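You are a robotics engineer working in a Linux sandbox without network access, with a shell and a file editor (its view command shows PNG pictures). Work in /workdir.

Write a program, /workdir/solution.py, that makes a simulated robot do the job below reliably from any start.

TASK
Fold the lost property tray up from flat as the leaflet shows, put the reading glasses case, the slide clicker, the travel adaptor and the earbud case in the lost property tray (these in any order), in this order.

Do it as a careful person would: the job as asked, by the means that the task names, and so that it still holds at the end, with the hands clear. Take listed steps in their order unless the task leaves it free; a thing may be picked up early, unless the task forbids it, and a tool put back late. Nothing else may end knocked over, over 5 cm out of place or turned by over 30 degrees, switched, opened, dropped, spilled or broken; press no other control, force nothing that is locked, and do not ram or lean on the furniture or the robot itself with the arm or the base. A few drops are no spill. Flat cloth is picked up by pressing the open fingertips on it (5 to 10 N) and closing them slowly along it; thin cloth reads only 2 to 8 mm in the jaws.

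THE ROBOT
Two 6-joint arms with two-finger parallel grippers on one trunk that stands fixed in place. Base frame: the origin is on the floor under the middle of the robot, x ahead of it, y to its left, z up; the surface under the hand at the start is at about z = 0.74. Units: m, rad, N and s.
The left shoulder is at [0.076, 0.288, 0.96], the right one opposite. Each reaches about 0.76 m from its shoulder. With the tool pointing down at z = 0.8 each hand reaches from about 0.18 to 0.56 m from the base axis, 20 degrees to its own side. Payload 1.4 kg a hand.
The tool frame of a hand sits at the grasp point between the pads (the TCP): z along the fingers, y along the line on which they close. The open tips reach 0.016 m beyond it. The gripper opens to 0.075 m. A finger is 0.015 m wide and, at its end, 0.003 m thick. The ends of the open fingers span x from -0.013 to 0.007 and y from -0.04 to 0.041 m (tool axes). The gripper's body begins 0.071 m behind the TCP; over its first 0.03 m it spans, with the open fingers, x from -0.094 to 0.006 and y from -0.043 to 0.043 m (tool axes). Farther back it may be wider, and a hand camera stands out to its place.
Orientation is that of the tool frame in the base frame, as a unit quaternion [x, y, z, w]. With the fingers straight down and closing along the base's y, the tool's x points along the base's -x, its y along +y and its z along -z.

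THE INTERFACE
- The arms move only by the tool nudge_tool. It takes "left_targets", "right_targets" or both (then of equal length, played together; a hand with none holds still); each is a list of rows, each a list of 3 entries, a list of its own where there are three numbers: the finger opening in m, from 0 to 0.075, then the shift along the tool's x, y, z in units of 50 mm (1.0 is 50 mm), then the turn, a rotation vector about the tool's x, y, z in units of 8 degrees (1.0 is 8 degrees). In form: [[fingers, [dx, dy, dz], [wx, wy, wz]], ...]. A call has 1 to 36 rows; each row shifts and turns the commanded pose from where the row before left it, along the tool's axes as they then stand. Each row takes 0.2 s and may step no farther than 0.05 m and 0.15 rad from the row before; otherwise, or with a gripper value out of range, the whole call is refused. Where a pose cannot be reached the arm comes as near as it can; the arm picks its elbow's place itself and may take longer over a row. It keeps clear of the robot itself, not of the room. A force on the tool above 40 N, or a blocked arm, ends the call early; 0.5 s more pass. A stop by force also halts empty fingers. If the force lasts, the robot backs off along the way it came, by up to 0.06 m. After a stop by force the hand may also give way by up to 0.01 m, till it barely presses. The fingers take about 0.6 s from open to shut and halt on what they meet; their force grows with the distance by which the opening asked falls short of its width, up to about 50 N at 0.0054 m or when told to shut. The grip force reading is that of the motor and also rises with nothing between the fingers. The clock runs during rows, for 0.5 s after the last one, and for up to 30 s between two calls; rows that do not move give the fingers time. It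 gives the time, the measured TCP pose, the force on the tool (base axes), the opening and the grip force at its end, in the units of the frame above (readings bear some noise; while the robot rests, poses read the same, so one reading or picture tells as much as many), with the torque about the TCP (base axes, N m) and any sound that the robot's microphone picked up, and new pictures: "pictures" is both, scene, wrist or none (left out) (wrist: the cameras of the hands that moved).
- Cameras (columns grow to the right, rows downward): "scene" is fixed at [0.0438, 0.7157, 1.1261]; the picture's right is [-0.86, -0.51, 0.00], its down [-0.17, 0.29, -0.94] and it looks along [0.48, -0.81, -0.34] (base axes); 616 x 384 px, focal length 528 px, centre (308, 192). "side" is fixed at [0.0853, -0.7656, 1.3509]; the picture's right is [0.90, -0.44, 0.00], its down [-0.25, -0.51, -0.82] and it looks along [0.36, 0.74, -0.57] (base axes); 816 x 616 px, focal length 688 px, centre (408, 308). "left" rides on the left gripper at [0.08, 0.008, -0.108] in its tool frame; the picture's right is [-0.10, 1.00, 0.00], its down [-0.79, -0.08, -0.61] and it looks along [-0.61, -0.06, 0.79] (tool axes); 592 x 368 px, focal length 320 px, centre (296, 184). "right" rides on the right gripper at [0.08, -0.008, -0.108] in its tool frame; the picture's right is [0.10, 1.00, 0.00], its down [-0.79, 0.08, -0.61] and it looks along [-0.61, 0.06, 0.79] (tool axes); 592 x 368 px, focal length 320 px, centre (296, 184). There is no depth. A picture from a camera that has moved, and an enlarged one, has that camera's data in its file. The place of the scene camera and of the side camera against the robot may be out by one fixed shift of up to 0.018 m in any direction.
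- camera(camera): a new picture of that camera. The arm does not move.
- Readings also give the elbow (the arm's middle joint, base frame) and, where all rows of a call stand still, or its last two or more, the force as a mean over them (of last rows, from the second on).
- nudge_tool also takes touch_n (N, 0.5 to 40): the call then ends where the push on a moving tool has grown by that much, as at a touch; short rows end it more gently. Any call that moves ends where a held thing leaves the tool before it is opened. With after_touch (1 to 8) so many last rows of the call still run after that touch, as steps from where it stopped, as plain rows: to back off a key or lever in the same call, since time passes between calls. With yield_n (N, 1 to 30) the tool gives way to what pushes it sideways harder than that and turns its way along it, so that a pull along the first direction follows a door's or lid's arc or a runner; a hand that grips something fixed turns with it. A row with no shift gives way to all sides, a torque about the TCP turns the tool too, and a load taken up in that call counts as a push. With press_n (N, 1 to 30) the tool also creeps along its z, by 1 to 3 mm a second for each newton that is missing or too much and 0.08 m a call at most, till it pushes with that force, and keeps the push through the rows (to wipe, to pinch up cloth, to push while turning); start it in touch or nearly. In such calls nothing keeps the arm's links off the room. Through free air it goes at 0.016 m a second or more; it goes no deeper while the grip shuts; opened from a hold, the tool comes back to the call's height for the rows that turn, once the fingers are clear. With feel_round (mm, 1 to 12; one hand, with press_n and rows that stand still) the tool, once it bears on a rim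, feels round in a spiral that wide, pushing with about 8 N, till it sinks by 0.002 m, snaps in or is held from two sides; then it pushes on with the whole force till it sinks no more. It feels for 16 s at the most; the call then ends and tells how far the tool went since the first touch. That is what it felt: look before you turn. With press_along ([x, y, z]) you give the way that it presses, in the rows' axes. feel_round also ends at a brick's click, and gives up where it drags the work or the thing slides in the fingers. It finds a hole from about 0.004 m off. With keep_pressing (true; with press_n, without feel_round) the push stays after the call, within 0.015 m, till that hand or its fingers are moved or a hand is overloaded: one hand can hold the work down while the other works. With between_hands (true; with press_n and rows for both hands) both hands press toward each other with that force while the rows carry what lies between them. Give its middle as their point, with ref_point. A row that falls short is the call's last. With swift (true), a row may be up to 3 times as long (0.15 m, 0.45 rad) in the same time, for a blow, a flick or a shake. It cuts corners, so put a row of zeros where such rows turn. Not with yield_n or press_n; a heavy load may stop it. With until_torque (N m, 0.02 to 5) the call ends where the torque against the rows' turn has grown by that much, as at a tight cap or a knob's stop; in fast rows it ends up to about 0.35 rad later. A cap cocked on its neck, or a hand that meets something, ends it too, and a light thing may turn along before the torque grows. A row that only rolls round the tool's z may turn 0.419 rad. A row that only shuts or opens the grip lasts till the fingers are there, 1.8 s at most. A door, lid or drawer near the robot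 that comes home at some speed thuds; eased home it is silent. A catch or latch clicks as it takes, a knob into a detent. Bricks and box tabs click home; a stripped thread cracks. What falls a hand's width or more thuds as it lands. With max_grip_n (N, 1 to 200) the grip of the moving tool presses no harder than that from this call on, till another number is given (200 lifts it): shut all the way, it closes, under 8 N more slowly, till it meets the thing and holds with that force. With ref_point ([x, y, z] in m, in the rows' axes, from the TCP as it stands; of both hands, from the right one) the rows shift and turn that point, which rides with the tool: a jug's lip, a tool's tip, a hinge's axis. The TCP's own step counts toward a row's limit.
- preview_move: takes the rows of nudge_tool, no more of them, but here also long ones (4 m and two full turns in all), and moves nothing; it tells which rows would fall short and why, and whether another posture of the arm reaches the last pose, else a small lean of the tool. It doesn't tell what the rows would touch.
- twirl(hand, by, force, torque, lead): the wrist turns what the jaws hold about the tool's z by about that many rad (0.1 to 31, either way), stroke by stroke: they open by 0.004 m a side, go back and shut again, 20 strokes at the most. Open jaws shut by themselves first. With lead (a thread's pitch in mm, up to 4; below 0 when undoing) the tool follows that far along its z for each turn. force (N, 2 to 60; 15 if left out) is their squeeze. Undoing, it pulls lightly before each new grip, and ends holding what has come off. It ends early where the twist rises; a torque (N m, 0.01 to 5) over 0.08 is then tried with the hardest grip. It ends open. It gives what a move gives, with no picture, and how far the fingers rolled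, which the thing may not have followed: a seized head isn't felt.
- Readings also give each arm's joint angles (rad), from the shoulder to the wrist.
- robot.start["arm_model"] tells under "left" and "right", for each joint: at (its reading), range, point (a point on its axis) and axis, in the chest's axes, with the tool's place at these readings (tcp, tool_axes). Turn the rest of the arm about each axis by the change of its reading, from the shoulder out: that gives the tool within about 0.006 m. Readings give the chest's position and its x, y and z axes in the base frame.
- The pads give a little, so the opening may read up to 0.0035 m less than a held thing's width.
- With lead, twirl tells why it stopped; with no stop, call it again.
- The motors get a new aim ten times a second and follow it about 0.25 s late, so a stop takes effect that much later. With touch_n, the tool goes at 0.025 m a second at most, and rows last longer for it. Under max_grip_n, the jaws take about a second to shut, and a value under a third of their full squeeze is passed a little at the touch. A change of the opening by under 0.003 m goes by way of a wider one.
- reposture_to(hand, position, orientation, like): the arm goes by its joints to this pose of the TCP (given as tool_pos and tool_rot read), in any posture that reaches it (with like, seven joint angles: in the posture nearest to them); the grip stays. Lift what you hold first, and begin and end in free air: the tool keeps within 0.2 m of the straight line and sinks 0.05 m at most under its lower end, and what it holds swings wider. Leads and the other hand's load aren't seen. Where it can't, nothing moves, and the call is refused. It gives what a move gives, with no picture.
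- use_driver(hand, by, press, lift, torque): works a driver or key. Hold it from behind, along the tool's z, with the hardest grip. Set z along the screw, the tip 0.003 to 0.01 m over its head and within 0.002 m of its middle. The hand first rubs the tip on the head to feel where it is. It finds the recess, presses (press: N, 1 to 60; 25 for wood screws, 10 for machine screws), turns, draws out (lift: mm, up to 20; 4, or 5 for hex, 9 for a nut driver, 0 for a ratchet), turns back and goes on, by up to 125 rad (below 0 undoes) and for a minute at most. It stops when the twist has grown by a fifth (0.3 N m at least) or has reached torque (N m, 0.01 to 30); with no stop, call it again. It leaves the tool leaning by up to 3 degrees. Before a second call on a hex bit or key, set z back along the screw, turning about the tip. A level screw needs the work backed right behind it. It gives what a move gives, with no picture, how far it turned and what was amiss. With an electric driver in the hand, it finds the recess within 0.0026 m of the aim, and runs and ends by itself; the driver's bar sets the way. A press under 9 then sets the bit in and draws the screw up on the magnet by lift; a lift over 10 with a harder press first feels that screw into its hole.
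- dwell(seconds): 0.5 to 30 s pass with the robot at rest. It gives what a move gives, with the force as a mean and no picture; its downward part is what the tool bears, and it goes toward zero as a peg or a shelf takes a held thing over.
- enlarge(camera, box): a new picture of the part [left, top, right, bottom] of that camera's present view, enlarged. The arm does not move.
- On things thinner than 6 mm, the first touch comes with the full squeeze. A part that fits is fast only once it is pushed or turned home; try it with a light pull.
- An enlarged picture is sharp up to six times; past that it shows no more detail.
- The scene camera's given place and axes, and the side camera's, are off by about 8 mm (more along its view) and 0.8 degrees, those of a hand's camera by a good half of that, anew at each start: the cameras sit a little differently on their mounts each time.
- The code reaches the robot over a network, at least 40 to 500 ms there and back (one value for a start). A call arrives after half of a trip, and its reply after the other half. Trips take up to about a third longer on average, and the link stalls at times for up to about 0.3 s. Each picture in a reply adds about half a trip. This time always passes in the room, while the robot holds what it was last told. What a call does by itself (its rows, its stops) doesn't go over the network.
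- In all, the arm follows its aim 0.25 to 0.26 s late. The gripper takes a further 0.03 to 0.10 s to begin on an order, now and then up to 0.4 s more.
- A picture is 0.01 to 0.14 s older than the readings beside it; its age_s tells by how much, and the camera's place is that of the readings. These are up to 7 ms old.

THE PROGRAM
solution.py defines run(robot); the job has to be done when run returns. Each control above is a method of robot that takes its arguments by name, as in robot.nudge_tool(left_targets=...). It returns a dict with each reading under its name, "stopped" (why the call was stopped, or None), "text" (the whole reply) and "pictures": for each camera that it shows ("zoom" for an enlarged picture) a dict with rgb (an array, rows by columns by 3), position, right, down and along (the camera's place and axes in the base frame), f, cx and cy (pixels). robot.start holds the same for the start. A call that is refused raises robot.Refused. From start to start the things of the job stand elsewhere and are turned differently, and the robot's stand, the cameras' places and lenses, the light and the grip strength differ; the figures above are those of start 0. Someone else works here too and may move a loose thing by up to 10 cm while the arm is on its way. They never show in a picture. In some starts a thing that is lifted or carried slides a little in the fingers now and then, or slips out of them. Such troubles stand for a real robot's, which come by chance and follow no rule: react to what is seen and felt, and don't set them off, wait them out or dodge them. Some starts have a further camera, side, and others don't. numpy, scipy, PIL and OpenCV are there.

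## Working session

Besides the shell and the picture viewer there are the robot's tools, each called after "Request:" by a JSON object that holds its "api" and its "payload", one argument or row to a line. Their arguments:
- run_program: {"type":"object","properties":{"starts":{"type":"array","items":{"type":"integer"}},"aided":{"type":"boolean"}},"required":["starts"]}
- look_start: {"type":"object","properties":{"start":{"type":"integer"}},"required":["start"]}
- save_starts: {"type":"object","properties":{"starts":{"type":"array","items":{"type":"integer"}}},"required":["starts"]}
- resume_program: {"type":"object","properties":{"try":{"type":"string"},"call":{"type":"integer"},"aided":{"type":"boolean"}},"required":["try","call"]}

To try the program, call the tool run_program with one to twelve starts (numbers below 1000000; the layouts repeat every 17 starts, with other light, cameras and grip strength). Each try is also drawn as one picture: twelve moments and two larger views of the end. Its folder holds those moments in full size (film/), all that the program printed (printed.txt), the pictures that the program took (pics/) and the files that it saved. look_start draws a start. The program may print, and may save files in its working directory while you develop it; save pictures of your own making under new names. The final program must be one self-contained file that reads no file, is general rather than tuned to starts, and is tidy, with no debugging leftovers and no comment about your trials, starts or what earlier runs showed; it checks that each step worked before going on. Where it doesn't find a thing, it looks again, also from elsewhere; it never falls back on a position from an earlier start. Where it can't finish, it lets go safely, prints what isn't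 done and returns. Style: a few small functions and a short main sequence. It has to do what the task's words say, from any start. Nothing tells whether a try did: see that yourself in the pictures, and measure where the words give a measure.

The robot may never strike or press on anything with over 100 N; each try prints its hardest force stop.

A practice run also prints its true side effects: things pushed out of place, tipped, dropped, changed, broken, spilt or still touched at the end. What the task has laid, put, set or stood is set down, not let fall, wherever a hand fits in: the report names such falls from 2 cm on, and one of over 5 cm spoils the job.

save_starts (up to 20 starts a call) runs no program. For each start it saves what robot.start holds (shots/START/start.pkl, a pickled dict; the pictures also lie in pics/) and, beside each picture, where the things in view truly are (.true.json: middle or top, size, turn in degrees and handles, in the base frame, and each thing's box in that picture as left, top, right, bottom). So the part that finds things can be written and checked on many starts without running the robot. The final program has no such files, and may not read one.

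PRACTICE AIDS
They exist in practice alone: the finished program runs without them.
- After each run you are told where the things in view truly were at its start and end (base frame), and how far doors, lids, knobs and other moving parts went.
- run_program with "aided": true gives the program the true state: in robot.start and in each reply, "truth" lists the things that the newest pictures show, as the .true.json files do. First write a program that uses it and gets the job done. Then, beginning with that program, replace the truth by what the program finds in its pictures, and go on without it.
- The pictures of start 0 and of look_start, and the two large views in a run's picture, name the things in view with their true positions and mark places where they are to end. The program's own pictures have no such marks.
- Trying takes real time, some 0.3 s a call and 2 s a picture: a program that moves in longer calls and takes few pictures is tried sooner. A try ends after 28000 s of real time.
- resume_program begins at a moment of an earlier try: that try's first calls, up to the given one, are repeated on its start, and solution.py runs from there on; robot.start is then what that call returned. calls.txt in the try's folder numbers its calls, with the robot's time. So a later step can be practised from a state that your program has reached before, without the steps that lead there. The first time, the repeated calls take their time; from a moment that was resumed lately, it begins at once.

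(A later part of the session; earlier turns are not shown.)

Request:
{"api": "run_program", "payload": {
  "starts": [34,35,39,42,44,46,49,40],
  "aided": true
}}

```text
start 34: the program ran to its end; ended at 509 s after 244 calls; force stops 0; side effects: none; picture: runs/103_start34/film.png
truly, at the start (base frame, m): lost property tray middle [0.438, -0.128, 0.741], turned 80.0 degrees; reading glasses case middle [0.513, 0.19, 0.756], turned 59.0 degrees; lost property tray inside top [0.435, -0.127, 0.743], turned 80.0 degrees; slide clicker middle [0.685, -0.329, 0.75], turned -48.0 degrees; travel adaptor middle [0.379, -0.402, 0.759], turned -49.0 degrees; earbud case middle [0.32, 0.279, 0.752], turned -13.0 degrees; lost property tray right back ear middle [0.366, 0.042, 0.741], turned to 0.0 degrees (shut 90.0, open 0.0); lost property tray left back ear middle [0.311, -0.262, 0.741], turned to 0.0 degrees (shut 90.0, open 0.0); lost property tray left outer wall middle [0.412, -0.276, 0.741], turned to 0.0 degrees (shut 90.0, open 0.0); lost property tray left wall top middle [0.406, -0.305, 0.741], turned to 0.0 degrees (shut 90.0, open 0.0); lost property tray left inner wall middle [0.401, -0.334, 0.741], turned to 0.0 degrees (shut 90.0, open 0.0); lost property tray back wall middle [0.337, -0.11, 0.741], turned to 0.0 degrees (shut 90.0, open 0.0); lost property tray right outer wall middle [0.465, 0.019, 0.741], turned to 0.0 degrees (shut 90.0, open 0.0); lost property tray right wall top middle [0.471, 0.049, 0.741], turned to 0.0 degrees (shut 90.0, open 0.0); lost property tray right inner wall middle [0.476, 0.078, 0.741], turned to 0.0 degrees (shut 90.0, open 0.0); lost property tray left front ear middle [0.511, -0.298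, 0.741], turned to 0.0 degrees (shut 90.0, open 0.0)
truly, at the end (base frame, m): lost property tray middle [0.409, -0.053, 0.741], turned 89.0 degrees; reading glasses case middle [0.375, 0.404, 0.756], turned 110.0 degrees; lost property tray inside top [0.405, -0.053, 0.743], turned 89.0 degrees; slide clicker middle [0.685, -0.329, 0.75], turned -48.0 degrees; travel adaptor middle [0.379, -0.402, 0.759], turned -49.0 degrees; earbud case middle [0.415, 0.316, 0.752], turned 4.0 degrees; lost property tray left back ear middle [0.305, -0.206, 0.745], turned to 0.1 degrees (shut 90.0, open 0.0); lost property tray left inner wall middle [0.405, -0.263, 0.742], turned to 0.1 degrees (shut 90.0, open 0.0); lost property tray left wall top middle [0.406, -0.233, 0.742], turned to -0.1 degrees (shut 90.0, open 0.0); lost property tray left outer wall middle [0.406, -0.203, 0.742], turned to 0.6 degrees (shut 90.0, open 0.0); lost property tray right back ear middle [0.31, 0.103, 0.745], turned to 0.2 degrees (shut 90.0, open 0.0); lost property tray right inner wall middle [0.413, 0.156, 0.742], turned to -0.0 degrees (shut 90.0, open 0.0); lost property tray right wall top middle [0.412, 0.126, 0.742], turned to -0.1 degrees (shut 90.0, open 0.0); lost property tray right outer wall middle [0.412, 0.096, 0.742], turned to 0.7 degrees (shut 90.0, open 0.0); lost property tray back wall middle [0.306, -0.052, 0.745], turned to 7.6 degrees (shut 90.0, open 0.0); lost property tray left front ear middle [0.506, -0.21, 0.751], turned to -0.1 degrees (shut 90.0, open 0.0)
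truly, parts that move: lost property tray right back ear turns from 90 (shut) to 0 (open) degrees: 0 at the start, 0 to 0.2 on the way, 0.2 at the end; lost property tray left back ear turns from 90 (shut) to 0 (open) degrees: 0 at the start, -0.1 to 0.1 on the way, 0.1 at the end; lost property tray left outer wall turns from 90 (shut) to 0 (open) degrees: 0 at the start, -0.1 to 2 on the way, 0.6 at the end; lost property tray left wall top turns from 90 (shut) to 0 (open) degrees: 0 at the start, -0.2 to 0 on the way, -0.1 at the end; lost property tray left inner wall turns from 90 (shut) to 0 (open) degrees: 0 at the start, 0 to 0.2 on the way, 0.1 at the end; lost property tray back wall turns from 90 (shut) to 0 (open) degrees: 0 at the start, 0 to 28.6 on the way, 7.6 at the end; lost property tray right outer wall turns from 90 (shut) to 0 (open) degrees: 0 at the start, 0 to 2.5 on the way, 0.7 at the end; lost property tray right wall top turns from 90 (shut) to 0 (open) degrees: 0 at the start, -0.2 to 0 on the way, -0.1 at the end
Stopped: the long walls do not lift. Not done: fold the long walls up; fold the ears in; fold the end walls up and lock them; put the things in the tray

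start 35: the program ran to its end; ended at 482 s after 244 calls; force stops 0; side effects: none; picture: runs/103_start35/film.png
truly, at the start (base frame, m): lost property tray middle [0.389, -0.071, 0.741], turned -71.0 degrees; reading glasses case middle [0.348, 0.264, 0.756], turned 164.0 degrees; lost property tray inside top [0.393, -0.07, 0.743], turned -71.0 degrees; slide clicker middle [0.453, -0.344, 0.75], turned 89.0 degrees; travel adaptor middle [0.39, -0.456, 0.759], turned 119.0 degrees; earbud case middle [0.562, 0.303, 0.752], turned 137.0 degrees; lost property tray left front ear middle [0.243, 0.042, 0.741], turned to 0.0 degrees (shut 90.0, open 0.0); lost property tray left outer wall middle [0.341, 0.071, 0.741], turned to 0.0 degrees (shut 90.0, open 0.0); lost property tray left wall top middle [0.331, 0.099, 0.741], turned to 0.0 degrees (shut 90.0, open 0.0); lost property tray left inner wall middle [0.322, 0.127, 0.741], turned to 0.0 degrees (shut 90.0, open 0.0); lost property tray right front ear middle [0.343, -0.25, 0.741], turned to 0.0 degrees (shut 90.0, open 0.0); lost property tray front wall middle [0.292, -0.105, 0.741], turned to 0.0 degrees (shut 90.0, open 0.0); lost property tray right outer wall middle [0.438, -0.213, 0.741], turned to 0.0 degrees (shut 90.0, open 0.0); lost property tray left back ear middle [0.436, 0.108, 0.741], turned to 0.0 degrees (shut 90.0, open 0.0); lost property tray right wall top middle [0.448, -0.241, 0.741], turned to 0.0 degrees (shut 90.0, open 0.0); lost property tray right inner wall middle [0.457, -0.269, 0.741], turned to 0.0 degrees (shut 90.0, open 0.0)
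truly, at the end (base frame, m): lost property tray middle [0.391, -0.049, 0.741], turned -87.0 degrees; reading glasses case middle [0.37, 0.376, 0.756], turned 107.0 degrees; lost property tray inside top [0.395, -0.049, 0.743], turned -87.0 degrees; slide clicker middle [0.508, -0.4, 0.75], turned 77.0 degrees; travel adaptor middle [0.39, -0.456, 0.759], turned 119.0 degrees; earbud case middle [0.562, 0.303, 0.752], turned 137.0 degrees; lost property tray right front ear middle [0.298, -0.209, 0.745], turned to 0.1 degrees (shut 90.0, open 0.0); lost property tray right inner wall middle [0.403, -0.258, 0.743], turned to 0.1 degrees (shut 90.0, open 0.0); lost property tray right wall top middle [0.401, -0.229, 0.742], turned to -0.2 degrees (shut 90.0, open 0.0); lost property tray right outer wall middle [0.4, -0.199, 0.742], turned to 0.7 degrees (shut 90.0, open 0.0); lost property tray left inner wall middle [0.379, 0.16, 0.743], turned to 0.1 degrees (shut 90.0, open 0.0); lost property tray left front ear middle [0.281, 0.099, 0.745], turned to 0.3 degrees (shut 90.0, open 0.0); lost property tray left wall top middle [0.38, 0.13, 0.742], turned to -0.1 degrees (shut 90.0, open 0.0); lost property tray left outer wall middle [0.382, 0.1, 0.742], turned to 0.8 degrees (shut 90.0, open 0.0); lost property tray front wall middle [0.288, -0.055, 0.745], turned to 8.2 degrees (shut 90.0, open 0.0); lost property tray right back ear middle [0.5, -0.198, 0.751], turned to 0.0 degrees (shut 90.0, open 0.0)
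truly, parts that move: lost property tray left front ear turns from 90 (shut) to 0 (open) degrees: 0 at the start, 0 to 0.3 on the way, 0.3 at the end; lost property tray left outer wall turns from 90 (shut) to 0 (open) degrees: 0 at the start, 0 to 2.2 on the way, 0.8 at the end; lost property tray left wall top turns from 90 (shut) to 0 (open) degrees: 0 at the start, -0.1 to 0 on the way, -0.1 at the end; lost property tray left inner wall turns from 90 (shut) to 0 (open) degrees: 0 at the start, 0 to 0.1 on the way, 0.1 at the end; lost property tray right front ear turns from 90 (shut) to 0 (open) degrees: 0 at the start, 0 to 0.1 on the way, 0.1 at the end; lost property tray front wall turns from 90 (shut) to 0 (open) degrees: 0 at the start, 0 to 28.5 on the way, 8.2 at the end; lost property tray right outer wall turns from 90 (shut) to 0 (open) degrees: 0 at the start, 0 to 1.9 on the way, 0.7 at the end; lost property tray left back ear turns from 90 (shut) to 0 (open) degrees: 0 at the start, 0 to 0.1 on the way, -0 at the end
Stopped: the long walls do not lift. Not done: fold the long walls up; fold the ears in; fold the end walls up and lock them; put the things in the tray

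start 39: the program ran to its end; ended at 592 s after 307 calls; force stops 2, the hardest at 40 N; side effects: none; picture: runs/103_start39/film.png
truly, at the start (base frame, m): lost property tray middle [0.52, -0.026, 0.741], turned -111.0 degrees; reading glasses case middle [0.489, 0.335, 0.756], turned -113.0 degrees; lost property tray inside top [0.524, -0.028, 0.743], turned -111.0 degrees; slide clicker middle [0.529, -0.332, 0.75], turned 32.0 degrees; travel adaptor middle [0.383, -0.288, 0.759], turned -9.0 degrees; earbud case middle [0.363, 0.217, 0.752], turned -16.0 degrees; lost property tray right front ear middle [0.37, -0.135, 0.741], turned to 0.0 degrees (shut 90.0, open 0.0); lost property tray right inner wall middle [0.447, -0.222, 0.741], turned to 0.0 degrees (shut 90.0, open 0.0); lost property tray right wall top middle [0.457, -0.195, 0.741], turned to 0.0 degrees (shut 90.0, open 0.0); lost property tray right outer wall middle [0.467, -0.167, 0.741], turned to 0.0 degrees (shut 90.0, open 0.0); lost property tray front wall middle [0.423, 0.01, 0.741], turned to 0.0 degrees (shut 90.0, open 0.0); lost property tray left front ear middle [0.479, 0.154, 0.741], turned to 0.0 degrees (shut 90.0, open 0.0); lost property tray right back ear middle [0.561, -0.206, 0.741], turned to 0.0 degrees (shut 90.0, open 0.0); lost property tray left outer wall middle [0.573, 0.114, 0.741], turned to 0.0 degrees (shut 90.0, open 0.0); lost property tray left wall top middle [0.583, 0.142, 0.741], turned to 0.0 degrees (shut 90.0, open 0.0); lost property tray left inner wall middle [0.593, 0.17, 0.741], turned to 0.0 degrees (shut 90.0, open 0.0)
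truly, at the end (base frame, m): lost property tray middle [0.432, -0.036, 0.741], turned -89.0 degrees; reading glasses case middle [0.489, 0.335, 0.756], turned -113.0 degrees; lost property tray inside top [0.436, -0.036, 0.743], turned -89.0 degrees; slide clicker middle [0.392, -0.419, 0.75], turned 68.0 degrees; travel adaptor middle [0.381, -0.304, 0.759], turned -6.0 degrees; earbud case middle [0.356, 0.412, 0.752], turned 19.0 degrees; lost property tray right front ear middle [0.332, -0.192, 0.745], turned to 0.2 degrees (shut 90.0, open 0.0); lost property tray right inner wall middle [0.435, -0.246, 0.743], turned to 0.1 degrees (shut 90.0, open 0.0); lost property tray right wall top middle [0.434, -0.216, 0.742], turned to -0.1 degrees (shut 90.0, open 0.0); lost property tray right outer wall middle [0.434, -0.186, 0.742], turned to 0.9 degrees (shut 90.0, open 0.0); lost property tray left front ear middle [0.328, 0.117, 0.745], turned to 0.5 degrees (shut 90.0, open 0.0); lost property tray left inner wall middle [0.429, 0.173, 0.743], turned to 0.1 degrees (shut 90.0, open 0.0); lost property tray left wall top middle [0.429, 0.143, 0.742], turned to -0.1 degrees (shut 90.0, open 0.0); lost property tray left outer wall middle [0.43, 0.114, 0.742], turned to 0.9 degrees (shut 90.0, open 0.0); lost property tray front wall middle [0.329, -0.038, 0.745], turned to 6.5 degrees (shut 90.0, open 0.0); lost property tray right back ear middle [0.534, -0.189, 0.751], turned to 0.1 degrees (shut 90.0, open 0.0)
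truly, parts that move: lost property tray right front ear turns from 90 (shut) to 0 (open) degrees: 0 at the start, 0 to 0.2 on the way, 0.2 at the end; lost property tray right inner wall turns from 90 (shut) to 0 (open) degrees: 0 at the start, 0 to 0.3 on the way, 0.1 at the end; lost property tray right wall top turns from 90 (shut) to 0 (open) degrees: 0 at the start, -0.3 to 0 on the way, -0.1 at the end; lost property tray right outer wall turns from 90 (shut) to 0 (open) degrees: 0 at the start, 0 to 1.8 on the way, 0.9 at the end; lost property tray front wall turns from 90 (shut) to 0 (open) degrees: 0 at the start, 0 to 27.1 on the way, 6.5 at the end; lost property tray left front ear turns from 90 (shut) to 0 (open) degrees: 0 at the start, 0 to 0.5 on the way, 0.5 at the end; lost property tray right back ear turns from 90 (shut) to 0 (open) degrees: 0 at the start, 0 to 0.2 on the way, 0.1 at the end; lost property tray left outer wall turns from 90 (shut) to 0 (open) degrees: 0 at the start, 0 to 2 on the way, 0.9 at the end
Stopped: the long walls do not lift. Not done: fold the long walls up; fold the ears in; fold the end walls up and lock them; put the things in the tray

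start 42: the program ran to its end; ended at 525 s after 246 calls; force stops 0; side effects: none; picture: runs/103_start42/film.png
truly, at the start (base frame, m): lost property tray middle [0.408, -0.037, 0.741], turned 73.0 degrees; reading glasses case middle [0.442, 0.473, 0.756], turned -33.0 degrees; lost property tray inside top [0.404, -0.036, 0.743], turned 73.0 degrees; slide clicker middle [0.551, -0.238, 0.75], turned -83.0 degrees; travel adaptor middle [0.299, -0.332, 0.759], turned -121.0 degrees; earbud case middle [0.323, 0.353, 0.752], turned 34.0 degrees; lost property tray left outer wall middle [0.364, -0.18, 0.741], turned to 0.0 degrees (shut 90.0, open 0.0); lost property tray right back ear middle [0.356, 0.141, 0.741], turned to 0.0 degrees (shut 90.0, open 0.0); lost property tray left wall top middle [0.355, -0.209, 0.741], turned to 0.0 degrees (shut 90.0, open 0.0); lost property tray left inner wall middle [0.346, -0.237, 0.741], turned to 0.0 degrees (shut 90.0, open 0.0); lost property tray left back ear middle [0.265, -0.154, 0.741], turned to 0.0 degrees (shut 90.0, open 0.0); lost property tray right wall top middle [0.46, 0.135, 0.741], turned to 0.0 degrees (shut 90.0, open 0.0); lost property tray right inner wall middle [0.469, 0.163, 0.741], turned to 0.0 degrees (shut 90.0, open 0.0); lost property tray left front ear middle [0.46, -0.214, 0.741], turned to 0.0 degrees (shut 90.0, open 0.0); lost property tray right outer wall middle [0.452, 0.107, 0.741], turned to 0.0 degrees (shut 90.0, open 0.0); lost property tray back wall middle [0.309, -0.007, 0.741], turned to 0.0 degrees (shut 90.0, open 0.0)
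truly, at the end (base frame, m): lost property tray middle [0.406, -0.038, 0.741], turned 87.0 degrees; reading glasses case middle [0.442, 0.473, 0.756], turned -33.0 degrees; lost property tray inside top [0.402, -0.038, 0.743], turned 87.0 degrees; slide clicker middle [0.409, -0.416, 0.75], turned -112.0 degrees; travel adaptor middle [0.271, -0.371, 0.759], turned -113.0 degrees; earbud case middle [0.323, 0.353, 0.752], turned 34.0 degrees; lost property tray left back ear middle [0.296, -0.186, 0.745], turned to 0.1 degrees (shut 90.0, open 0.0); lost property tray left inner wall middle [0.394, -0.247, 0.743], turned to 0.1 degrees (shut 90.0, open 0.0); lost property tray left wall top middle [0.396, -0.217, 0.742], turned to -0.1 degrees (shut 90.0, open 0.0); lost property tray left outer wall middle [0.398, -0.188, 0.742], turned to 0.8 degrees (shut 90.0, open 0.0); lost property tray right back ear middle [0.314, 0.122, 0.745], turned to 0.2 degrees (shut 90.0, open 0.0); lost property tray right inner wall middle [0.418, 0.171, 0.743], turned to 0.1 degrees (shut 90.0, open 0.0); lost property tray right wall top middle [0.417, 0.142, 0.742], turned to -0.1 degrees (shut 90.0, open 0.0); lost property tray right outer wall middle [0.415, 0.112, 0.742], turned to 0.9 degrees (shut 90.0, open 0.0); lost property tray left front ear middle [0.497, -0.198, 0.751], turned to -0.0 degrees (shut 90.0, open 0.0); lost property tray back wall middle [0.304, -0.032, 0.745], turned to 7.9 degrees (shut 90.0, open 0.0)
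truly, parts that move: lost property tray left outer wall turns from 90 (shut) to 0 (open) degrees: 0 at the start, 0 to 1.8 on the way, 0.8 at the end; lost property tray right back ear turns from 90 (shut) to 0 (open) degrees: 0 at the start, 0 to 0.2 on the way, 0.2 at the end; lost property tray left wall top turns from 90 (shut) to 0 (open) degrees: 0 at the start, -0.2 to 0 on the way, -0.1 at the end; lost property tray left inner wall turns from 90 (shut) to 0 (open) degrees: 0 at the start, 0 to 0.2 on the way, 0.1 at the end; lost property tray left back ear turns from 90 (shut) to 0 (open) degrees: 0 at the start, 0 to 0.1 on the way, 0.1 at the end; lost property tray right wall top turns from 90 (shut) to 0 (open) degrees: 0 at the start, -0.1 to 0 on the way, -0.1 at the end; lost property tray right inner wall turns from 90 (shut) to 0 (open) degrees: 0 at the start, 0 to 0.2 on the way, 0.1 at the end; lost property tray left front ear turns from 90 (shut) to 0 (open) degrees: 0 at the start, 0 to 0.1 on the way, -0 at the end
Stopped: the long walls do not lift. Not done: fold the long walls up; fold the ears in; fold the end walls up and lock them; put the things in the tray

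start 44: the program ran to its end; ended at 192 s after 91 calls; force stops 0; side effects: none; picture: runs/103_start44/film.png
truly, at the start (base frame, m): lost property tray middle [0.409, -0.13, 0.741], turned -96.0 degrees; reading glasses case middle [0.656, 0.287, 0.756], turned 169.0 degrees; lost property tray inside top [0.413, -0.13, 0.743], turned -96.0 degrees; slide clicker middle [0.437, -0.422, 0.75], turned -132.0 degrees; travel adaptor middle [0.337, -0.477, 0.759], turned -158.0 degrees; earbud case middle [0.414, 0.218, 0.752], turned -129.0 degrees; lost property tray right front ear middle [0.292, -0.273, 0.741], turned to 0.0 degrees (shut 90.0, open 0.0); lost property tray front wall middle [0.307, -0.119, 0.741], turned to 0.0 degrees (shut 90.0, open 0.0); lost property tray right outer wall middle [0.394, -0.279, 0.741], turned to 0.0 degrees (shut 90.0, open 0.0); lost property tray left front ear middle [0.324, 0.034, 0.741], turned to 0.0 degrees (shut 90.0, open 0.0); lost property tray right wall top middle [0.391, -0.309, 0.741], turned to 0.0 degrees (shut 90.0, open 0.0); lost property tray right inner wall middle [0.388, -0.338, 0.741], turned to 0.0 degrees (shut 90.0, open 0.0); lost property tray right back ear middle [0.495, -0.294, 0.741], turned to 0.0 degrees (shut 90.0, open 0.0); lost property tray back wall middle [0.512, -0.14, 0.741], turned to 0.0 degrees (shut 90.0, open 0.0); lost property tray left outer wall middle [0.425, 0.02, 0.741], turned to 0.0 degrees (shut 90.0, open 0.0); lost property tray left wall top middle [0.428, 0.049, 0.741], turned to 0.0 degrees (shut 90.0, open 0.0)
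truly, at the end (base frame, m): lost property tray middle [0.409, -0.13, 0.741], turned -96.0 degrees; reading glasses case middle [0.656, 0.287, 0.756], turned 169.0 degrees; lost property tray inside top [0.413, -0.13, 0.743], turned -96.0 degrees; slide clicker middle [0.437, -0.422, 0.75], turned -132.0 degrees; travel adaptor middle [0.337, -0.477, 0.759], turned -158.0 degrees; earbud case middle [0.414, 0.218, 0.752], turned -129.0 degrees; lost property tray right front ear middle [0.292, -0.273, 0.741], turned to 0.0 degrees (shut 90.0, open 0.0); lost property tray right wall top middle [0.391, -0.309, 0.741], turned to 0.0 degrees (shut 90.0, open 0.0); lost property tray right inner wall middle [0.388, -0.338, 0.741], turned to 0.0 degrees (shut 90.0, open 0.0); lost property tray right outer wall middle [0.394, -0.279, 0.741], turned to 0.0 degrees (shut 90.0, open 0.0); lost property tray front wall middle [0.307, -0.119, 0.741], turned to 0.0 degrees (shut 90.0, open 0.0); lost property tray right back ear middle [0.495, -0.294, 0.741], turned to 0.0 degrees (shut 90.0, open 0.0); lost property tray left front ear middle [0.324, 0.034, 0.741], turned to 0.0 degrees (shut 90.0, open 0.0); lost property tray left inner wall middle [0.431, 0.079, 0.741], turned to 0.0 degrees (shut 90.0, open 0.0); lost property tray back wall middle [0.512, -0.14, 0.741], turned to 0.0 degrees (shut 90.0, open 0.0); lost property tray left wall top middle [0.428, 0.049, 0.741], turned to 0.0 degrees (shut 90.0, open 0.0)
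truly, parts that move: lost property tray right front ear turns from 90 (shut) to 0 (open) degrees: 0 at the start, 0 to 0 on the way, 0 at the end; lost property tray front wall turns from 90 (shut) to 0 (open) degrees: 0 at the start, 0 to 0 on the way, 0 at the end; lost property tray right outer wall turns from 90 (shut) to 0 (open) degrees: 0 at the start, 0 to 0 on the way, 0 at the end; lost property tray left front ear turns from 90 (shut) to 0 (open) degrees: 0 at the start, 0 to 0 on the way, 0 at the end; lost property tray right wall top turns from 90 (shut) to 0 (open) degrees: 0 at the start, 0 to 0 on the way, 0 at the end; lost property tray right inner wall turns from 90 (shut) to 0 (open) degrees: 0 at the start, 0 to 0 on the way, 0 at the end; lost property tray right back ear turns from 90 (shut) to 0 (open) degrees: 0 at the start, 0 to 0 on the way, 0 at the end; lost property tray back wall turns from 90 (shut) to 0 (open) degrees: 0 at the start, 0 to 0 on the way, 0 at the end
Stopped: the earbud case was not found. Not done: make room for the folding; fold the long walls up; fold the ears in; fold the end walls up and lock them; put the things in the tray

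start 46: the program ran to its end; ended at 466 s after 225 calls; force stops 0; side effects: none; picture: runs/103_start46/film.png
truly, at the start (base frame, m): lost property tray middle [0.48, -0.045, 0.741], turned 91.0 degrees; reading glasses case middle [0.537, 0.362, 0.756], turned 128.0 degrees; lost property tray inside top [0.476, -0.045, 0.743], turned 91.0 degrees; slide clicker middle [0.391, -0.47, 0.75], turned -13.0 degrees; travel adaptor middle [0.436, -0.352, 0.759], turned 31.0 degrees; earbud case middle [0.404, 0.291, 0.752], turned 146.0 degrees; lost property tray left back ear middle [0.382, -0.202, 0.741], turned to 0.0 degrees (shut 90.0, open 0.0); lost property tray right back ear middle [0.374, 0.107, 0.741], turned to 0.0 degrees (shut 90.0, open 0.0); lost property tray back wall middle [0.376, -0.048, 0.741], turned to 0.0 degrees (shut 90.0, open 0.0); lost property tray left outer wall middle [0.483, -0.195, 0.741], turned to 0.0 degrees (shut 90.0, open 0.0); lost property tray left wall top middle [0.484, -0.225, 0.741], turned to 0.0 degrees (shut 90.0, open 0.0); lost property tray left inner wall middle [0.485, -0.254, 0.741], turned to 0.0 degrees (shut 90.0, open 0.0); lost property tray right wall top middle [0.475, 0.135, 0.741], turned to 0.0 degrees (shut 90.0, open 0.0); lost property tray right inner wall middle [0.474, 0.164, 0.741], turned to 0.0 degrees (shut 90.0, open 0.0); lost property tray right outer wall middle [0.476, 0.105, 0.741], turned to 0.0 degrees (shut 90.0, open 0.0); lost property tray left front ear middle [0.585, -0.197, 0.741], turned to 0.0 degrees (shut 90.0, open 0.0)
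truly, at the end (base frame, m): lost property tray middle [0.432, -0.042, 0.741], turned 88.0 degrees; reading glasses case middle [0.537, 0.362, 0.756], turned 128.0 degrees; lost property tray inside top [0.428, -0.041, 0.743], turned 88.0 degrees; slide clicker middle [0.391, -0.47, 0.75], turned -13.0 degrees; travel adaptor middle [0.479, -0.389, 0.759], turned 75.0 degrees; earbud case middle [0.404, 0.291, 0.752], turned 146.0 degrees; lost property tray left back ear middle [0.326, -0.193, 0.745], turned to 0.1 degrees (shut 90.0, open 0.0); lost property tray left inner wall middle [0.426, -0.251, 0.742], turned to 0.0 degrees (shut 90.0, open 0.0); lost property tray left wall top middle [0.427, -0.221, 0.742], turned to -0.1 degrees (shut 90.0, open 0.0); lost property tray right back ear middle [0.335, 0.116, 0.745], turned to 0.4 degrees (shut 90.0, open 0.0); lost property tray left outer wall middle [0.428, -0.192, 0.742], turned to 0.6 degrees (shut 90.0, open 0.0); lost property tray right inner wall middle [0.438, 0.168, 0.743], turned to 0.1 degrees (shut 90.0, open 0.0); lost property tray right wall top middle [0.438, 0.138, 0.742], turned to -0.1 degrees (shut 90.0, open 0.0); lost property tray right outer wall middle [0.437, 0.108, 0.742], turned to 0.8 degrees (shut 90.0, open 0.0); lost property tray back wall middle [0.329, -0.039, 0.745], turned to 7.7 degrees (shut 90.0, open 0.0); lost property tray left front ear middle [0.528, -0.199, 0.751], turned to -0.0 degrees (shut 90.0, open 0.0)
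truly, parts that move: lost property tray left back ear turns from 90 (shut) to 0 (open) degrees: 0 at the start, 0 to 0.1 on the way, 0.1 at the end; lost property tray right back ear turns from 90 (shut) to 0 (open) degrees: 0 at the start, 0 to 0.4 on the way, 0.4 at the end; lost property tray back wall turns from 90 (shut) to 0 (open) degrees: 0 at the start, 0 to 34.3 on the way, 7.7 at the end; lost property tray left outer wall turns from 90 (shut) to 0 (open) degrees: 0 at the start, -0.1 to 1.9 on the way, 0.6 at the end; lost property tray left wall top turns from 90 (shut) to 0 (open) degrees: 0 at the start, -0.1 to 0 on the way, -0.1 at the end; lost property tray left inner wall turns from 90 (shut) to 0 (open) degrees: 0 at the start, 0 to 0.1 on the way, 0 at the end; lost property tray right wall top turns from 90 (shut) to 0 (open) degrees: 0 at the start, -0.1 to 0 on the way, -0.1 at the end; lost property tray right inner wall turns from 90 (shut) to 0 (open) degrees: 0 at the start, 0 to 0.2 on the way, 0.1 at the end
Stopped: the long walls do not lift. Not done: fold the long walls up; fold the ears in; fold the end walls up and lock them; put the things in the tray

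start 49: the program ran to its end; ended at 553 s after 238 calls; force stops 1, the hardest at 40 N; side effects: none; picture: runs/103_start49/film.png
truly, at the start (base frame, m): lost property tray middle [0.449, -0.062, 0.741], turned 113.0 degrees; reading glasses case middle [0.62, 0.308, 0.756], turned 116.0 degrees; lost property tray inside top [0.446, -0.063, 0.743], turned 113.0 degrees; slide clicker middle [0.517, -0.468, 0.75], turned 116.0 degrees; travel adaptor middle [0.438, -0.363, 0.759], turned -74.0 degrees; earbud case middle [0.473, 0.302, 0.752], turned 50.0 degrees; lost property tray right wall top middle [0.378, 0.104, 0.741], turned to 0.0 degrees (shut 90.0, open 0.0); lost property tray right inner wall middle [0.366, 0.131, 0.741], turned to 0.0 degrees (shut 90.0, open 0.0); lost property tray right back ear middle [0.295, 0.04, 0.741], turned to 0.0 degrees (shut 90.0, open 0.0); lost property tray right outer wall middle [0.39, 0.076, 0.741], turned to 0.0 degrees (shut 90.0, open 0.0); lost property tray back wall middle [0.355, -0.103, 0.741], turned to 0.0 degrees (shut 90.0, open 0.0); lost property tray left back ear middle [0.417, -0.244, 0.741], turned to 0.0 degrees (shut 90.0, open 0.0); lost property tray left outer wall middle [0.509, -0.199, 0.741], turned to 0.0 degrees (shut 90.0, open 0.0); lost property tray right front ear middle [0.482, 0.121, 0.741], turned to 0.0 degrees (shut 90.0, open 0.0); lost property tray left wall top middle [0.521, -0.227, 0.741], turned to 0.0 degrees (shut 90.0, open 0.0); lost property tray left inner wall middle [0.532, -0.254, 0.741], turned to 0.0 degrees (shut 90.0, open 0.0)
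truly, at the end (base frame, m): lost property tray middle [0.422, -0.047, 0.741], turned 91.0 degrees; reading glasses case middle [0.62, 0.308, 0.756], turned 116.0 degrees; lost property tray inside top [0.418, -0.047, 0.743], turned 91.0 degrees; slide clicker middle [0.517, -0.468, 0.75], turned 116.0 degrees; travel adaptor middle [0.438, -0.363, 0.759], turned -74.0 degrees; earbud case middle [0.473, 0.302, 0.752], turned 50.0 degrees; lost property tray left back ear middle [0.323, -0.202, 0.745], turned to 0.1 degrees (shut 90.0, open 0.0); lost property tray left inner wall middle [0.425, -0.256, 0.742], turned to 0.1 degrees (shut 90.0, open 0.0); lost property tray left wall top middle [0.425, -0.227, 0.742], turned to -0.1 degrees (shut 90.0, open 0.0); lost property tray left outer wall middle [0.424, -0.197, 0.742], turned to 0.4 degrees (shut 90.0, open 0.0); lost property tray right inner wall middle [0.419, 0.162, 0.743], turned to 0.1 degrees (shut 90.0, open 0.0); lost property tray right back ear middle [0.319, 0.106, 0.745], turned to 0.3 degrees (shut 90.0, open 0.0); lost property tray right wall top middle [0.42, 0.133, 0.742], turned to -0.1 degrees (shut 90.0, open 0.0); lost property tray right outer wall middle [0.42, 0.103, 0.742], turned to 0.8 degrees (shut 90.0, open 0.0); lost property tray back wall middle [0.319, -0.048, 0.745], turned to 7.3 degrees (shut 90.0, open 0.0); lost property tray left front ear middle [0.524, -0.2, 0.751], turned to 0.0 degrees (shut 90.0, open 0.0)
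truly, parts that move: lost property tray right wall top turns from 90 (shut) to 0 (open) degrees: 0 at the start, -0.2 to 0 on the way, -0.1 at the end; lost property tray right inner wall turns from 90 (shut) to 0 (open) degrees: 0 at the start, 0 to 0.2 on the way, 0.1 at the end; lost property tray right back ear turns from 90 (shut) to 0 (open) degrees: 0 at the start, -0.1 to 0.3 on the way, 0.3 at the end; lost property tray right outer wall turns from 90 (shut) to 0 (open) degrees: 0 at the start, 0 to 1.7 on the way, 0.8 at the end; lost property tray back wall turns from 90 (shut) to 0 (open) degrees: 0 at the start, 0 to 28.5 on the way, 7.3 at the end; lost property tray left back ear turns from 90 (shut) to 0 (open) degrees: 0 at the start, -0.1 to 0.1 on the way, 0.1 at the end; lost property tray left outer wall turns from 90 (shut) to 0 (open) degrees: 0 at the start, -0.2 to 1.9 on the way, 0.4 at the end; lost property tray right front ear turns from 90 (shut) to 0 (open) degrees: 0 at the start, 0 to 0.1 on the way, 0 at the end
Stopped: the long walls do not lift. Not done: fold the long walls up; fold the ears in; fold the end walls up and lock them; put the things in the tray

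start 40: the program ran to its end; ended at 1183 s after 653 calls; force stops 1, the hardest at 40 N; side effects: none; picture: runs/103_start40/film.png
truly, at the start (base frame, m): lost property tray middle [0.43, 0.115, 0.741], turned -110.0 degrees; reading glasses case middle [0.57, 0.425, 0.756], turned -70.0 degrees; lost property tray inside top [0.434, 0.113, 0.743], turned -110.0 degrees; slide clicker middle [0.6, -0.181, 0.75], turned -5.0 degrees; travel adaptor middle [0.464, -0.306, 0.759], turned -87.0 degrees; earbud case middle [0.327, 0.382, 0.752], turned 48.0 degrees; lost property tray front wall middle [0.333, 0.15, 0.741], turned to 0.0 degrees (shut 90.0, open 0.0); lost property tray left front ear middle [0.387, 0.295, 0.741], turned to 0.0 degrees (shut 90.0, open 0.0); lost property tray left outer wall middle [0.482, 0.256, 0.741], turned to 0.0 degrees (shut 90.0, open 0.0); lost property tray left wall top middle [0.492, 0.284, 0.741], turned to 0.0 degrees (shut 90.0, open 0.0); lost property tray left inner wall middle [0.502, 0.311, 0.741], turned to 0.0 degrees (shut 90.0, open 0.0); lost property tray back wall middle [0.527, 0.08, 0.741], turned to 0.0 degrees (shut 90.0, open 0.0); lost property tray left back ear middle [0.579, 0.225, 0.741], turned to 0.0 degrees (shut 90.0, open 0.0); lost property tray right front ear middle [0.282, 0.005, 0.741], turned to 0.0 degrees (shut 90.0, open 0.0); lost property tray right outer wall middle [0.379, -0.026, 0.741], turned to 0.0 degrees (shut 90.0, open 0.0); lost property tray right wall top middle [0.369, -0.054, 0.741], turned to 0.0 degrees (shut 90.0, open 0.0)
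truly, at the end (base frame, m): lost property tray middle [0.407, 0.039, 0.741], turned -90.0 degrees; reading glasses case middle [0.371, 0.089, 0.759], turned 180.0 degrees; lost property tray inside top [0.411, 0.039, 0.743], turned -90.0 degrees; slide clicker middle [0.445, 0.004, 0.753], turned -1.0 degrees; travel adaptor middle [0.386, -0.04, 0.762], turned -2.0 degrees; earbud case middle [0.441, 0.115, 0.755], turned -89.0 degrees; lost property tray left front ear middle [0.364, 0.159, 0.77], turned to 89.6 degrees (shut 90.0, open 0.0); lost property tray left wall top middle [0.408, 0.159, 0.795], turned to 88.6 degrees (shut 90.0, open 0.0); lost property tray left outer wall middle [0.408, 0.162, 0.768], turned to 89.4 degrees (shut 90.0, open 0.0); lost property tray left inner wall middle [0.408, 0.155, 0.769], turned to 90.6 degrees (shut 90.0, open 0.0); lost property tray left back ear middle [0.452, 0.159, 0.769], turned to 89.6 degrees (shut 90.0, open 0.0); lost property tray right front ear middle [0.362, -0.081, 0.77], turned to 89.6 degrees (shut 90.0, open 0.0); lost property tray right wall top middle [0.407, -0.081, 0.795], turned to 84.5 degrees (shut 90.0, open 0.0); lost property tray right outer wall middle [0.407, -0.085, 0.768], turned to 89.5 degrees (shut 90.0, open 0.0); lost property tray right inner wall middle [0.407, -0.078, 0.769], turned to 94.7 degrees (shut 90.0, open 0.0); lost property tray front wall middle [0.328, 0.039, 0.768], turned to 85.0 degrees (shut 90.0, open 0.0)
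truly, parts that move: lost property tray front wall turns from 90 (shut) to 0 (open) degrees: 0 at the start, 0 to 137.5 on the way, 85 at the end; lost property tray left front ear turns from 90 (shut) to 0 (open) degrees: 0 at the start, -4.1 to 151.6 on the way, 89.6 at the end; lost property tray left outer wall turns from 90 (shut) to 0 (open) degrees: 0 at the start, 0 to 91 on the way, 89.4 at the end; lost property tray left wall top turns from 90 (shut) to 0 (open) degrees: 0 at the start, -0.2 to 99.3 on the way, 88.6 at the end; lost property tray left inner wall turns from 90 (shut) to 0 (open) degrees: 0 at the start, 0 to 104.4 on the way, 90.6 at the end; lost property tray back wall turns from 90 (shut) to 0 (open) degrees: 0 at the start, 0 to 144.7 on the way, 85.4 at the end; lost property tray left back ear turns from 90 (shut) to 0 (open) degrees: 0 at the start, -23.8 to 150.7 on the way, 89.6 at the end; lost property tray right front ear turns from 90 (shut) to 0 (open) degrees: 0 at the start, -4.1 to 151.7 on the way, 89.6 at the end
Stopped: the reading glasses case cannot be put in. Not done: put the things in the tray
```

```bash
cd /workdir; cut -c1-130 runs/103_start34/log.txt | head -52; echo; grep -A100 "CKPT survey" runs/103_start44/log.txt | cut -c1-100 | head -14; echo; grep -B1 -A14 "CKPT clear" runs/103_start40/log.txt | cut -c1-110
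```

```text
CAL True [  0.441  -0.132 -11.145]
CKPT survey 13 t=31 real=28
table [ 0.258 -0.66   0.556]
 readin 0.93 [  0.517   0.185 -30.   ] err(4,-5,1)
 slide  0.68 [ 0.676 -0.337 40.   ] err(-9,-8,-2)
 earbud 0.96 [  0.325   0.278 -20.   ] err(5,-1,-7)
 travel 0.91 [ 0.382 -0.406 40.   ] err(3,-4,-1)
 readin 0.88 [  0.517   0.183 -30.   ] err(4,-7,1)
  lower True [-0. -0. -2.]
pick readin [  0.517   0.183   0.    -30.     20.      0.   ] w52 g24.4 call 36
  lower True [1. 4. 4.]
  lower True [0. 2. 4.]
  lower True [-5.  1. -1.]
down readin True [0.385 0.4  ]
 readin 0.82 [ 0.378  0.402 20.   ] err(3,-2,0)
 earbud 0.66 [  0.333   0.274 -10.   ] err(13,-5,3)
  lower True [ 1. -1.  1.]
pick earbud [  0.333   0.274   0.    -10.     10.      0.   ] w46 g24.1 call 51
  lower True [2. 1. 1.]
  lower True [2. 2. 2.]
  lower True [-4.  2. -2.]
down earbud True [0.43 0.31]
 earbud 0.86 [0.417 0.315 0.   ] err(2,-1,-4)
CKPT clear_way 64 t=137 real=145
drag [ 0.406 -0.04   0.   ]
lever 1 x=0.413
 look N,F [6, -1] N=7 |-3,5,1
lever -1 x=0.413
 look N,F [9, 13] F=17 N=11 |-3,4,0
lever 1 x=0.414
 look N,F [5, 19] F=22 N=7 |-3,4,0
lever 1 x=0.414
 look N,F [6, 19] F=22 N=7 |-2,5,0
lever 1 x=0.413
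 look N,F [6, 19] F=22 N=8 |-3,4,0
lever 1 x=0.414
 look N,F [7, 18] F=22 N=8 |-3,4,1
lever 1 x=0.413
 look N,F [7, 19] F=22 N=8 |-3,4,1
lever 1 x=0.413
 look N,F [7, 19] F=22 N=8 |-3,5,1
lever 1 x=0.412
 look N,F [6, 18] F=22 N=8 |-3,4,1
lever 1 x=0.412
 look N,F [6, 19] F=22 N=8 |-4,5,1
Stopped: the long walls do not lift. Not done: fold the long walls up; fold the ears in; fold the end walls up and lock them; put 

CKPT survey 13 t=29 real=28
table [ 0.266 -0.708  0.508]
 readin 0.62 [ 0.664  0.287 70.   ] err(8,0,-9)
 slide  0.79 [  0.445  -0.424 -40.   ] err(8,-2,2)
 earbud 0.11 [  0.472   0.14  -20.   ] err(58,-78,-71)
 earbud 0.00 [  0.769  -0.682 -20.   ] err(355,-900,-71)
 earbud 0.07 [  0.562   0.104 -30.   ] err(148,-114,-81)
 earbud 0.11 [ 0.439 -0.607 80.   ] err(25,-825,29)
 earbud 0.04 [ 0.304  0.437 40.   ] err(-110,219,-11)
 earbud 0.10 [  0.58   -0.031 -80.   ] err(166,-249,49)
 earbud 0.12 [ 0.538 -0.228 50.   ] err(124,-446,-1)
search failed earbud case
 earbud 0.04 [ 0.298  0.437 70.   ] err(-116,219,19)
 earbud 0.09 [  0.475   0.14  -30.   ] err(61,-78,-81)

 travel 0.96 [ 0.46  -0.313  0.   ] err(-4,-7,-3)
CKPT clear_way 32 t=75 real=77
drag [0.395 0.04  0.   ]
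lever 1 x=0.393
 look N,F [7, -1] N=7 |8,1,-0
lever -1 x=0.392
 look N,F [10, 14] F=15 N=11 |7,1,-0
lever 1 x=0.396
 look N,F [8, 18] F=20 N=7 |7,0,-1
lever 1 x=0.396
 look N,F [7, 19] F=20 N=8 |7,1,-0
lever 1 x=0.396
 look N,F [7, 19] F=20 N=8 |7,0,-1
lever 1 x=0.396
 look N,F [8, 18] F=20 N=8 |7,1,-1
lever 1 x=0.395
```

```bash
cd /workdir; grep -A200 "CKPT fold_ends" runs/103_start40/log.txt | grep -v "lower True" | cut -c1-100 | head -48; grep -A60 "CKPT clear" runs/103_start40/log.txt | grep -v "lever\|look N" | cut -c1-100 | head -32; grep -h "STOP\|lower False\|pick.*None\|down.*False" runs/103_start{39,49,42,35,46}/log.txt | cut -c1-150; ls runs/103_start44/pics | sed -n '13,22p' | tr '\n' ' '
```

```text
CKPT fold_ends 478 t=891 real=981
F=86 N=86 eFL=90 eFR=90 eNL=90 eNR=90 iL=91 iR=95 oL=89 oR=90 tL=89 tR=84 |6,3,-1
  miss 0.08 tray_view:1579<stow:1587<fill_
 readin 0.93 [ 0.567  0.424 20.   ] err(-3,-1,0)
 readin 0.86 [ 0.569  0.422 18.   ] err(-1,-3,-2)
pick readin [ 0.569  0.422  0.    18.    20.     0.   ] w52 g27.2 call 491
down readin True [0.364 0.072]
  miss 0.14 tray_view:1579<stow:1587<fill_
 slide  0.63 [  0.585  -0.191 -90.   ] err(-15,-10,5)
 slide  0.80 [ 0.593 -0.203 86.   ] err(-7,-22,1)
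pick slide  [ 0.593 -0.203  0.    86.    20.    -8.   ] w35 g28.4 call 510
down slide  True [ 0.442 -0.016]
  miss 0.22 tray_view:1579<stow:1587<fill_
 earbud 1.06 [ 0.321  0.385 50.   ] err(-6,3,2)
 earbud 0.63 [ 0.329  0.387 46.   ] err(2,5,-2)
pick earbud [ 0.329  0.387  0.    46.    10.     0.   ] w46 g27.5 call 531
down earbud True [0.436 0.09 ]
  miss 0.43 tray_view:1579<stow:1587<fill_
 travel 0.95 [ 0.462 -0.311  0.   ] err(-2,-5,-3)
 travel 0.86 [ 0.464 -0.311  6.   ] err(-0,-5,3)
pick travel [ 0.464 -0.311  0.     6.    10.     0.   ] w44 g28.6 call 550
down travel True [ 0.384 -0.031]
  miss 0.33 tray_view:1579<missing_items:1
 readin -0.16 [  0.75  -0.13 -40.  ] err(379,-220,50)
 slide  -0.16 [  0.768  -0.133 -40.   ] err(323,-137,51)
 earbud -0.01 [  0.726   0.005 -40.   ] err(285,-110,49)
 travel -0.17 [  0.765  -0.136 -40.   ] err(379,-96,52)
  miss 0.16 tray_view:1579<missing_items:1
 readin -0.16 [ 0.83   0.194 30.   ] err(459,104,-60)
 slide  -0.16 [ 0.848  0.218 30.   ] err(403,214,-59)
 earbud 0.02 [ 0.767  0.254 20.   ] err(326,139,-71)
 travel -0.18 [ 0.797  0.179 30.   ] err(411,219,-58)
missing ['reading glasses case', 'slide clicker', 'earbud case', 'travel adaptor']
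 readin 0.87 [  0.363   0.08  -90.   ] err(-8,-10,0)
 readin 0.74 [  0.361   0.066 -90.   ] err(-10,-24,0)
  lower False [-4.  5. 45.]
pick readin None w75 g0.1 call 575
 readin 0.87 [  0.363   0.08  -90.   ] err(-8,-10,0)
 readin 0.75 [  0.361   0.066 -90.   ] err(-10,-24,0)
  lower False [-5.  6. 46.]
pick readin None w75 g0.0 call 587
 readin 0.88 [  0.363   0.08  -90.   ] err(-8,-10,0)
 readin 0.74 [  0.361   0.066 -90.   ] err(-10,-24,0)
  lower False [-5.  5. 46.]
pick readin None w75 g0.1 call 599
 readin 0.88 [  0.363   0.08  -90.   ] err(-8,-9,0)
 readin 0.76 [  0.361   0.066 -90.   ] err(-10,-23,0)
  lower False [-6.  6. 45.]
CKPT clear_way 32 t=75 real=77
drag [0.395 0.04  0.   ]
wall 1 23 x=0.394 F=20 N=8 |8,4,0
wall 1 45 x=0.391 F=43 N=8 |9,5,-0
wall 1 82 x=0.389 F=81 N=8 |6,1,-0
drag [0.41 0.04 0.  ]
wall -1 9 x=0.404 F=81 N=8 |10,4,-1
wall -1 27 x=0.403 F=81 N=25 |10,3,-1
wall -1 83 x=0.405 F=81 N=82 |9,-0,-1
CKPT raise_long_walls 299 t=590 real=636
F=81 N=82 eFL=-10 eFR=-10 |9,-0,-1
CKPT fold_ears 346 t=687 real=781
F=87 N=82 eFL=76 eFR=77 eNL=77 eNR=77 |5,5,-1
  STOP 389 the held thing left the tool; the commanded p  squeeze_end:1297<lock_end:1336<fold_end:13
  STOP 392 the force on the tool passed its limit at 40   squeeze_end:1300<lock_end:1336<fold_end:13
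  SOUND click, click seat_tabs:1317<lock_end:1336<fold_end:1355<fold_ends:1365
seat True 2 call 409
  STOP 454 the held thing left the tool; the commanded p  squeeze_end:1297<lock_end:1336<fold_end:13
  SOUND click, click seat_tabs:1317<lock_end:1336<fold_end:1355<fold_ends:1365
seat True 2 call 474
CKPT fold_ends 478 t=891 real=981
F=86 N=86 eFL=90 eFR=90 eNL=90 eNR=90 iL=91 iR=95 oL=89 oR=90 tL=89 tR=84 |6,3,-1
  miss 0.08 tray_view:1579<stow:1587<fill_
 readin 0.93 [ 0.567  0.424 20.   ] err(-3,-1,0)
 readin 0.86 [ 0.569  0.422 18.   ] err(-1,-3,-2)
  lower True [-2.  9.  8.]
pick readin [ 0.569  0.422  0.    18.    20.     0.   ] w52 g27.2 call 491
  lower True [-4.  7. -5.]
  lower True [-0.  5. -5.]
  lower True [-1.  6.  8.]
down readin True [0.364 0.072]
  miss 0.14 tray_view:1579<stow:1587<fill_
  lower False [ 1. -2. 20.]
pick earbud None w75 g0.1 call 51
pick travel None w75 g0.0 call 72
pick travel None w75 g0.1 call 76
pick travel None w75 g0.2 call 80
pick travel None w75 g0.1 call 84
pick travel None w75 g0.1 call 88
  STOP 207 the force on the tool passed its limit at 40   lever:1024<start_walls:1048<raise_long_walls:1180
  STOP 235 the force on the tool passed its limit at 40   lever:1024<start_walls:1048<raise_long_walls:1180
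  STOP 79  ['row 6 (row 6: the arm would meet the other arm;  lever:1030<start_walls:1048<raise_long_walls:1180
  STOP 80  ['row 1 (row 1: the arm would meet the other arm;  press:881<withdraw:996<lever:1031<start_walls:1048<raise_lon
  STOP 89 the force on the tool passed its limit at 40   drag:912<centre:936<start_walls:1046<raise_long_walls:1180
005_left.json 005_left.png 006_left.json 006_left.png 008_left.json 008_left.png 010_right.json 010_right.png 012_right.json 012_right.png 
```

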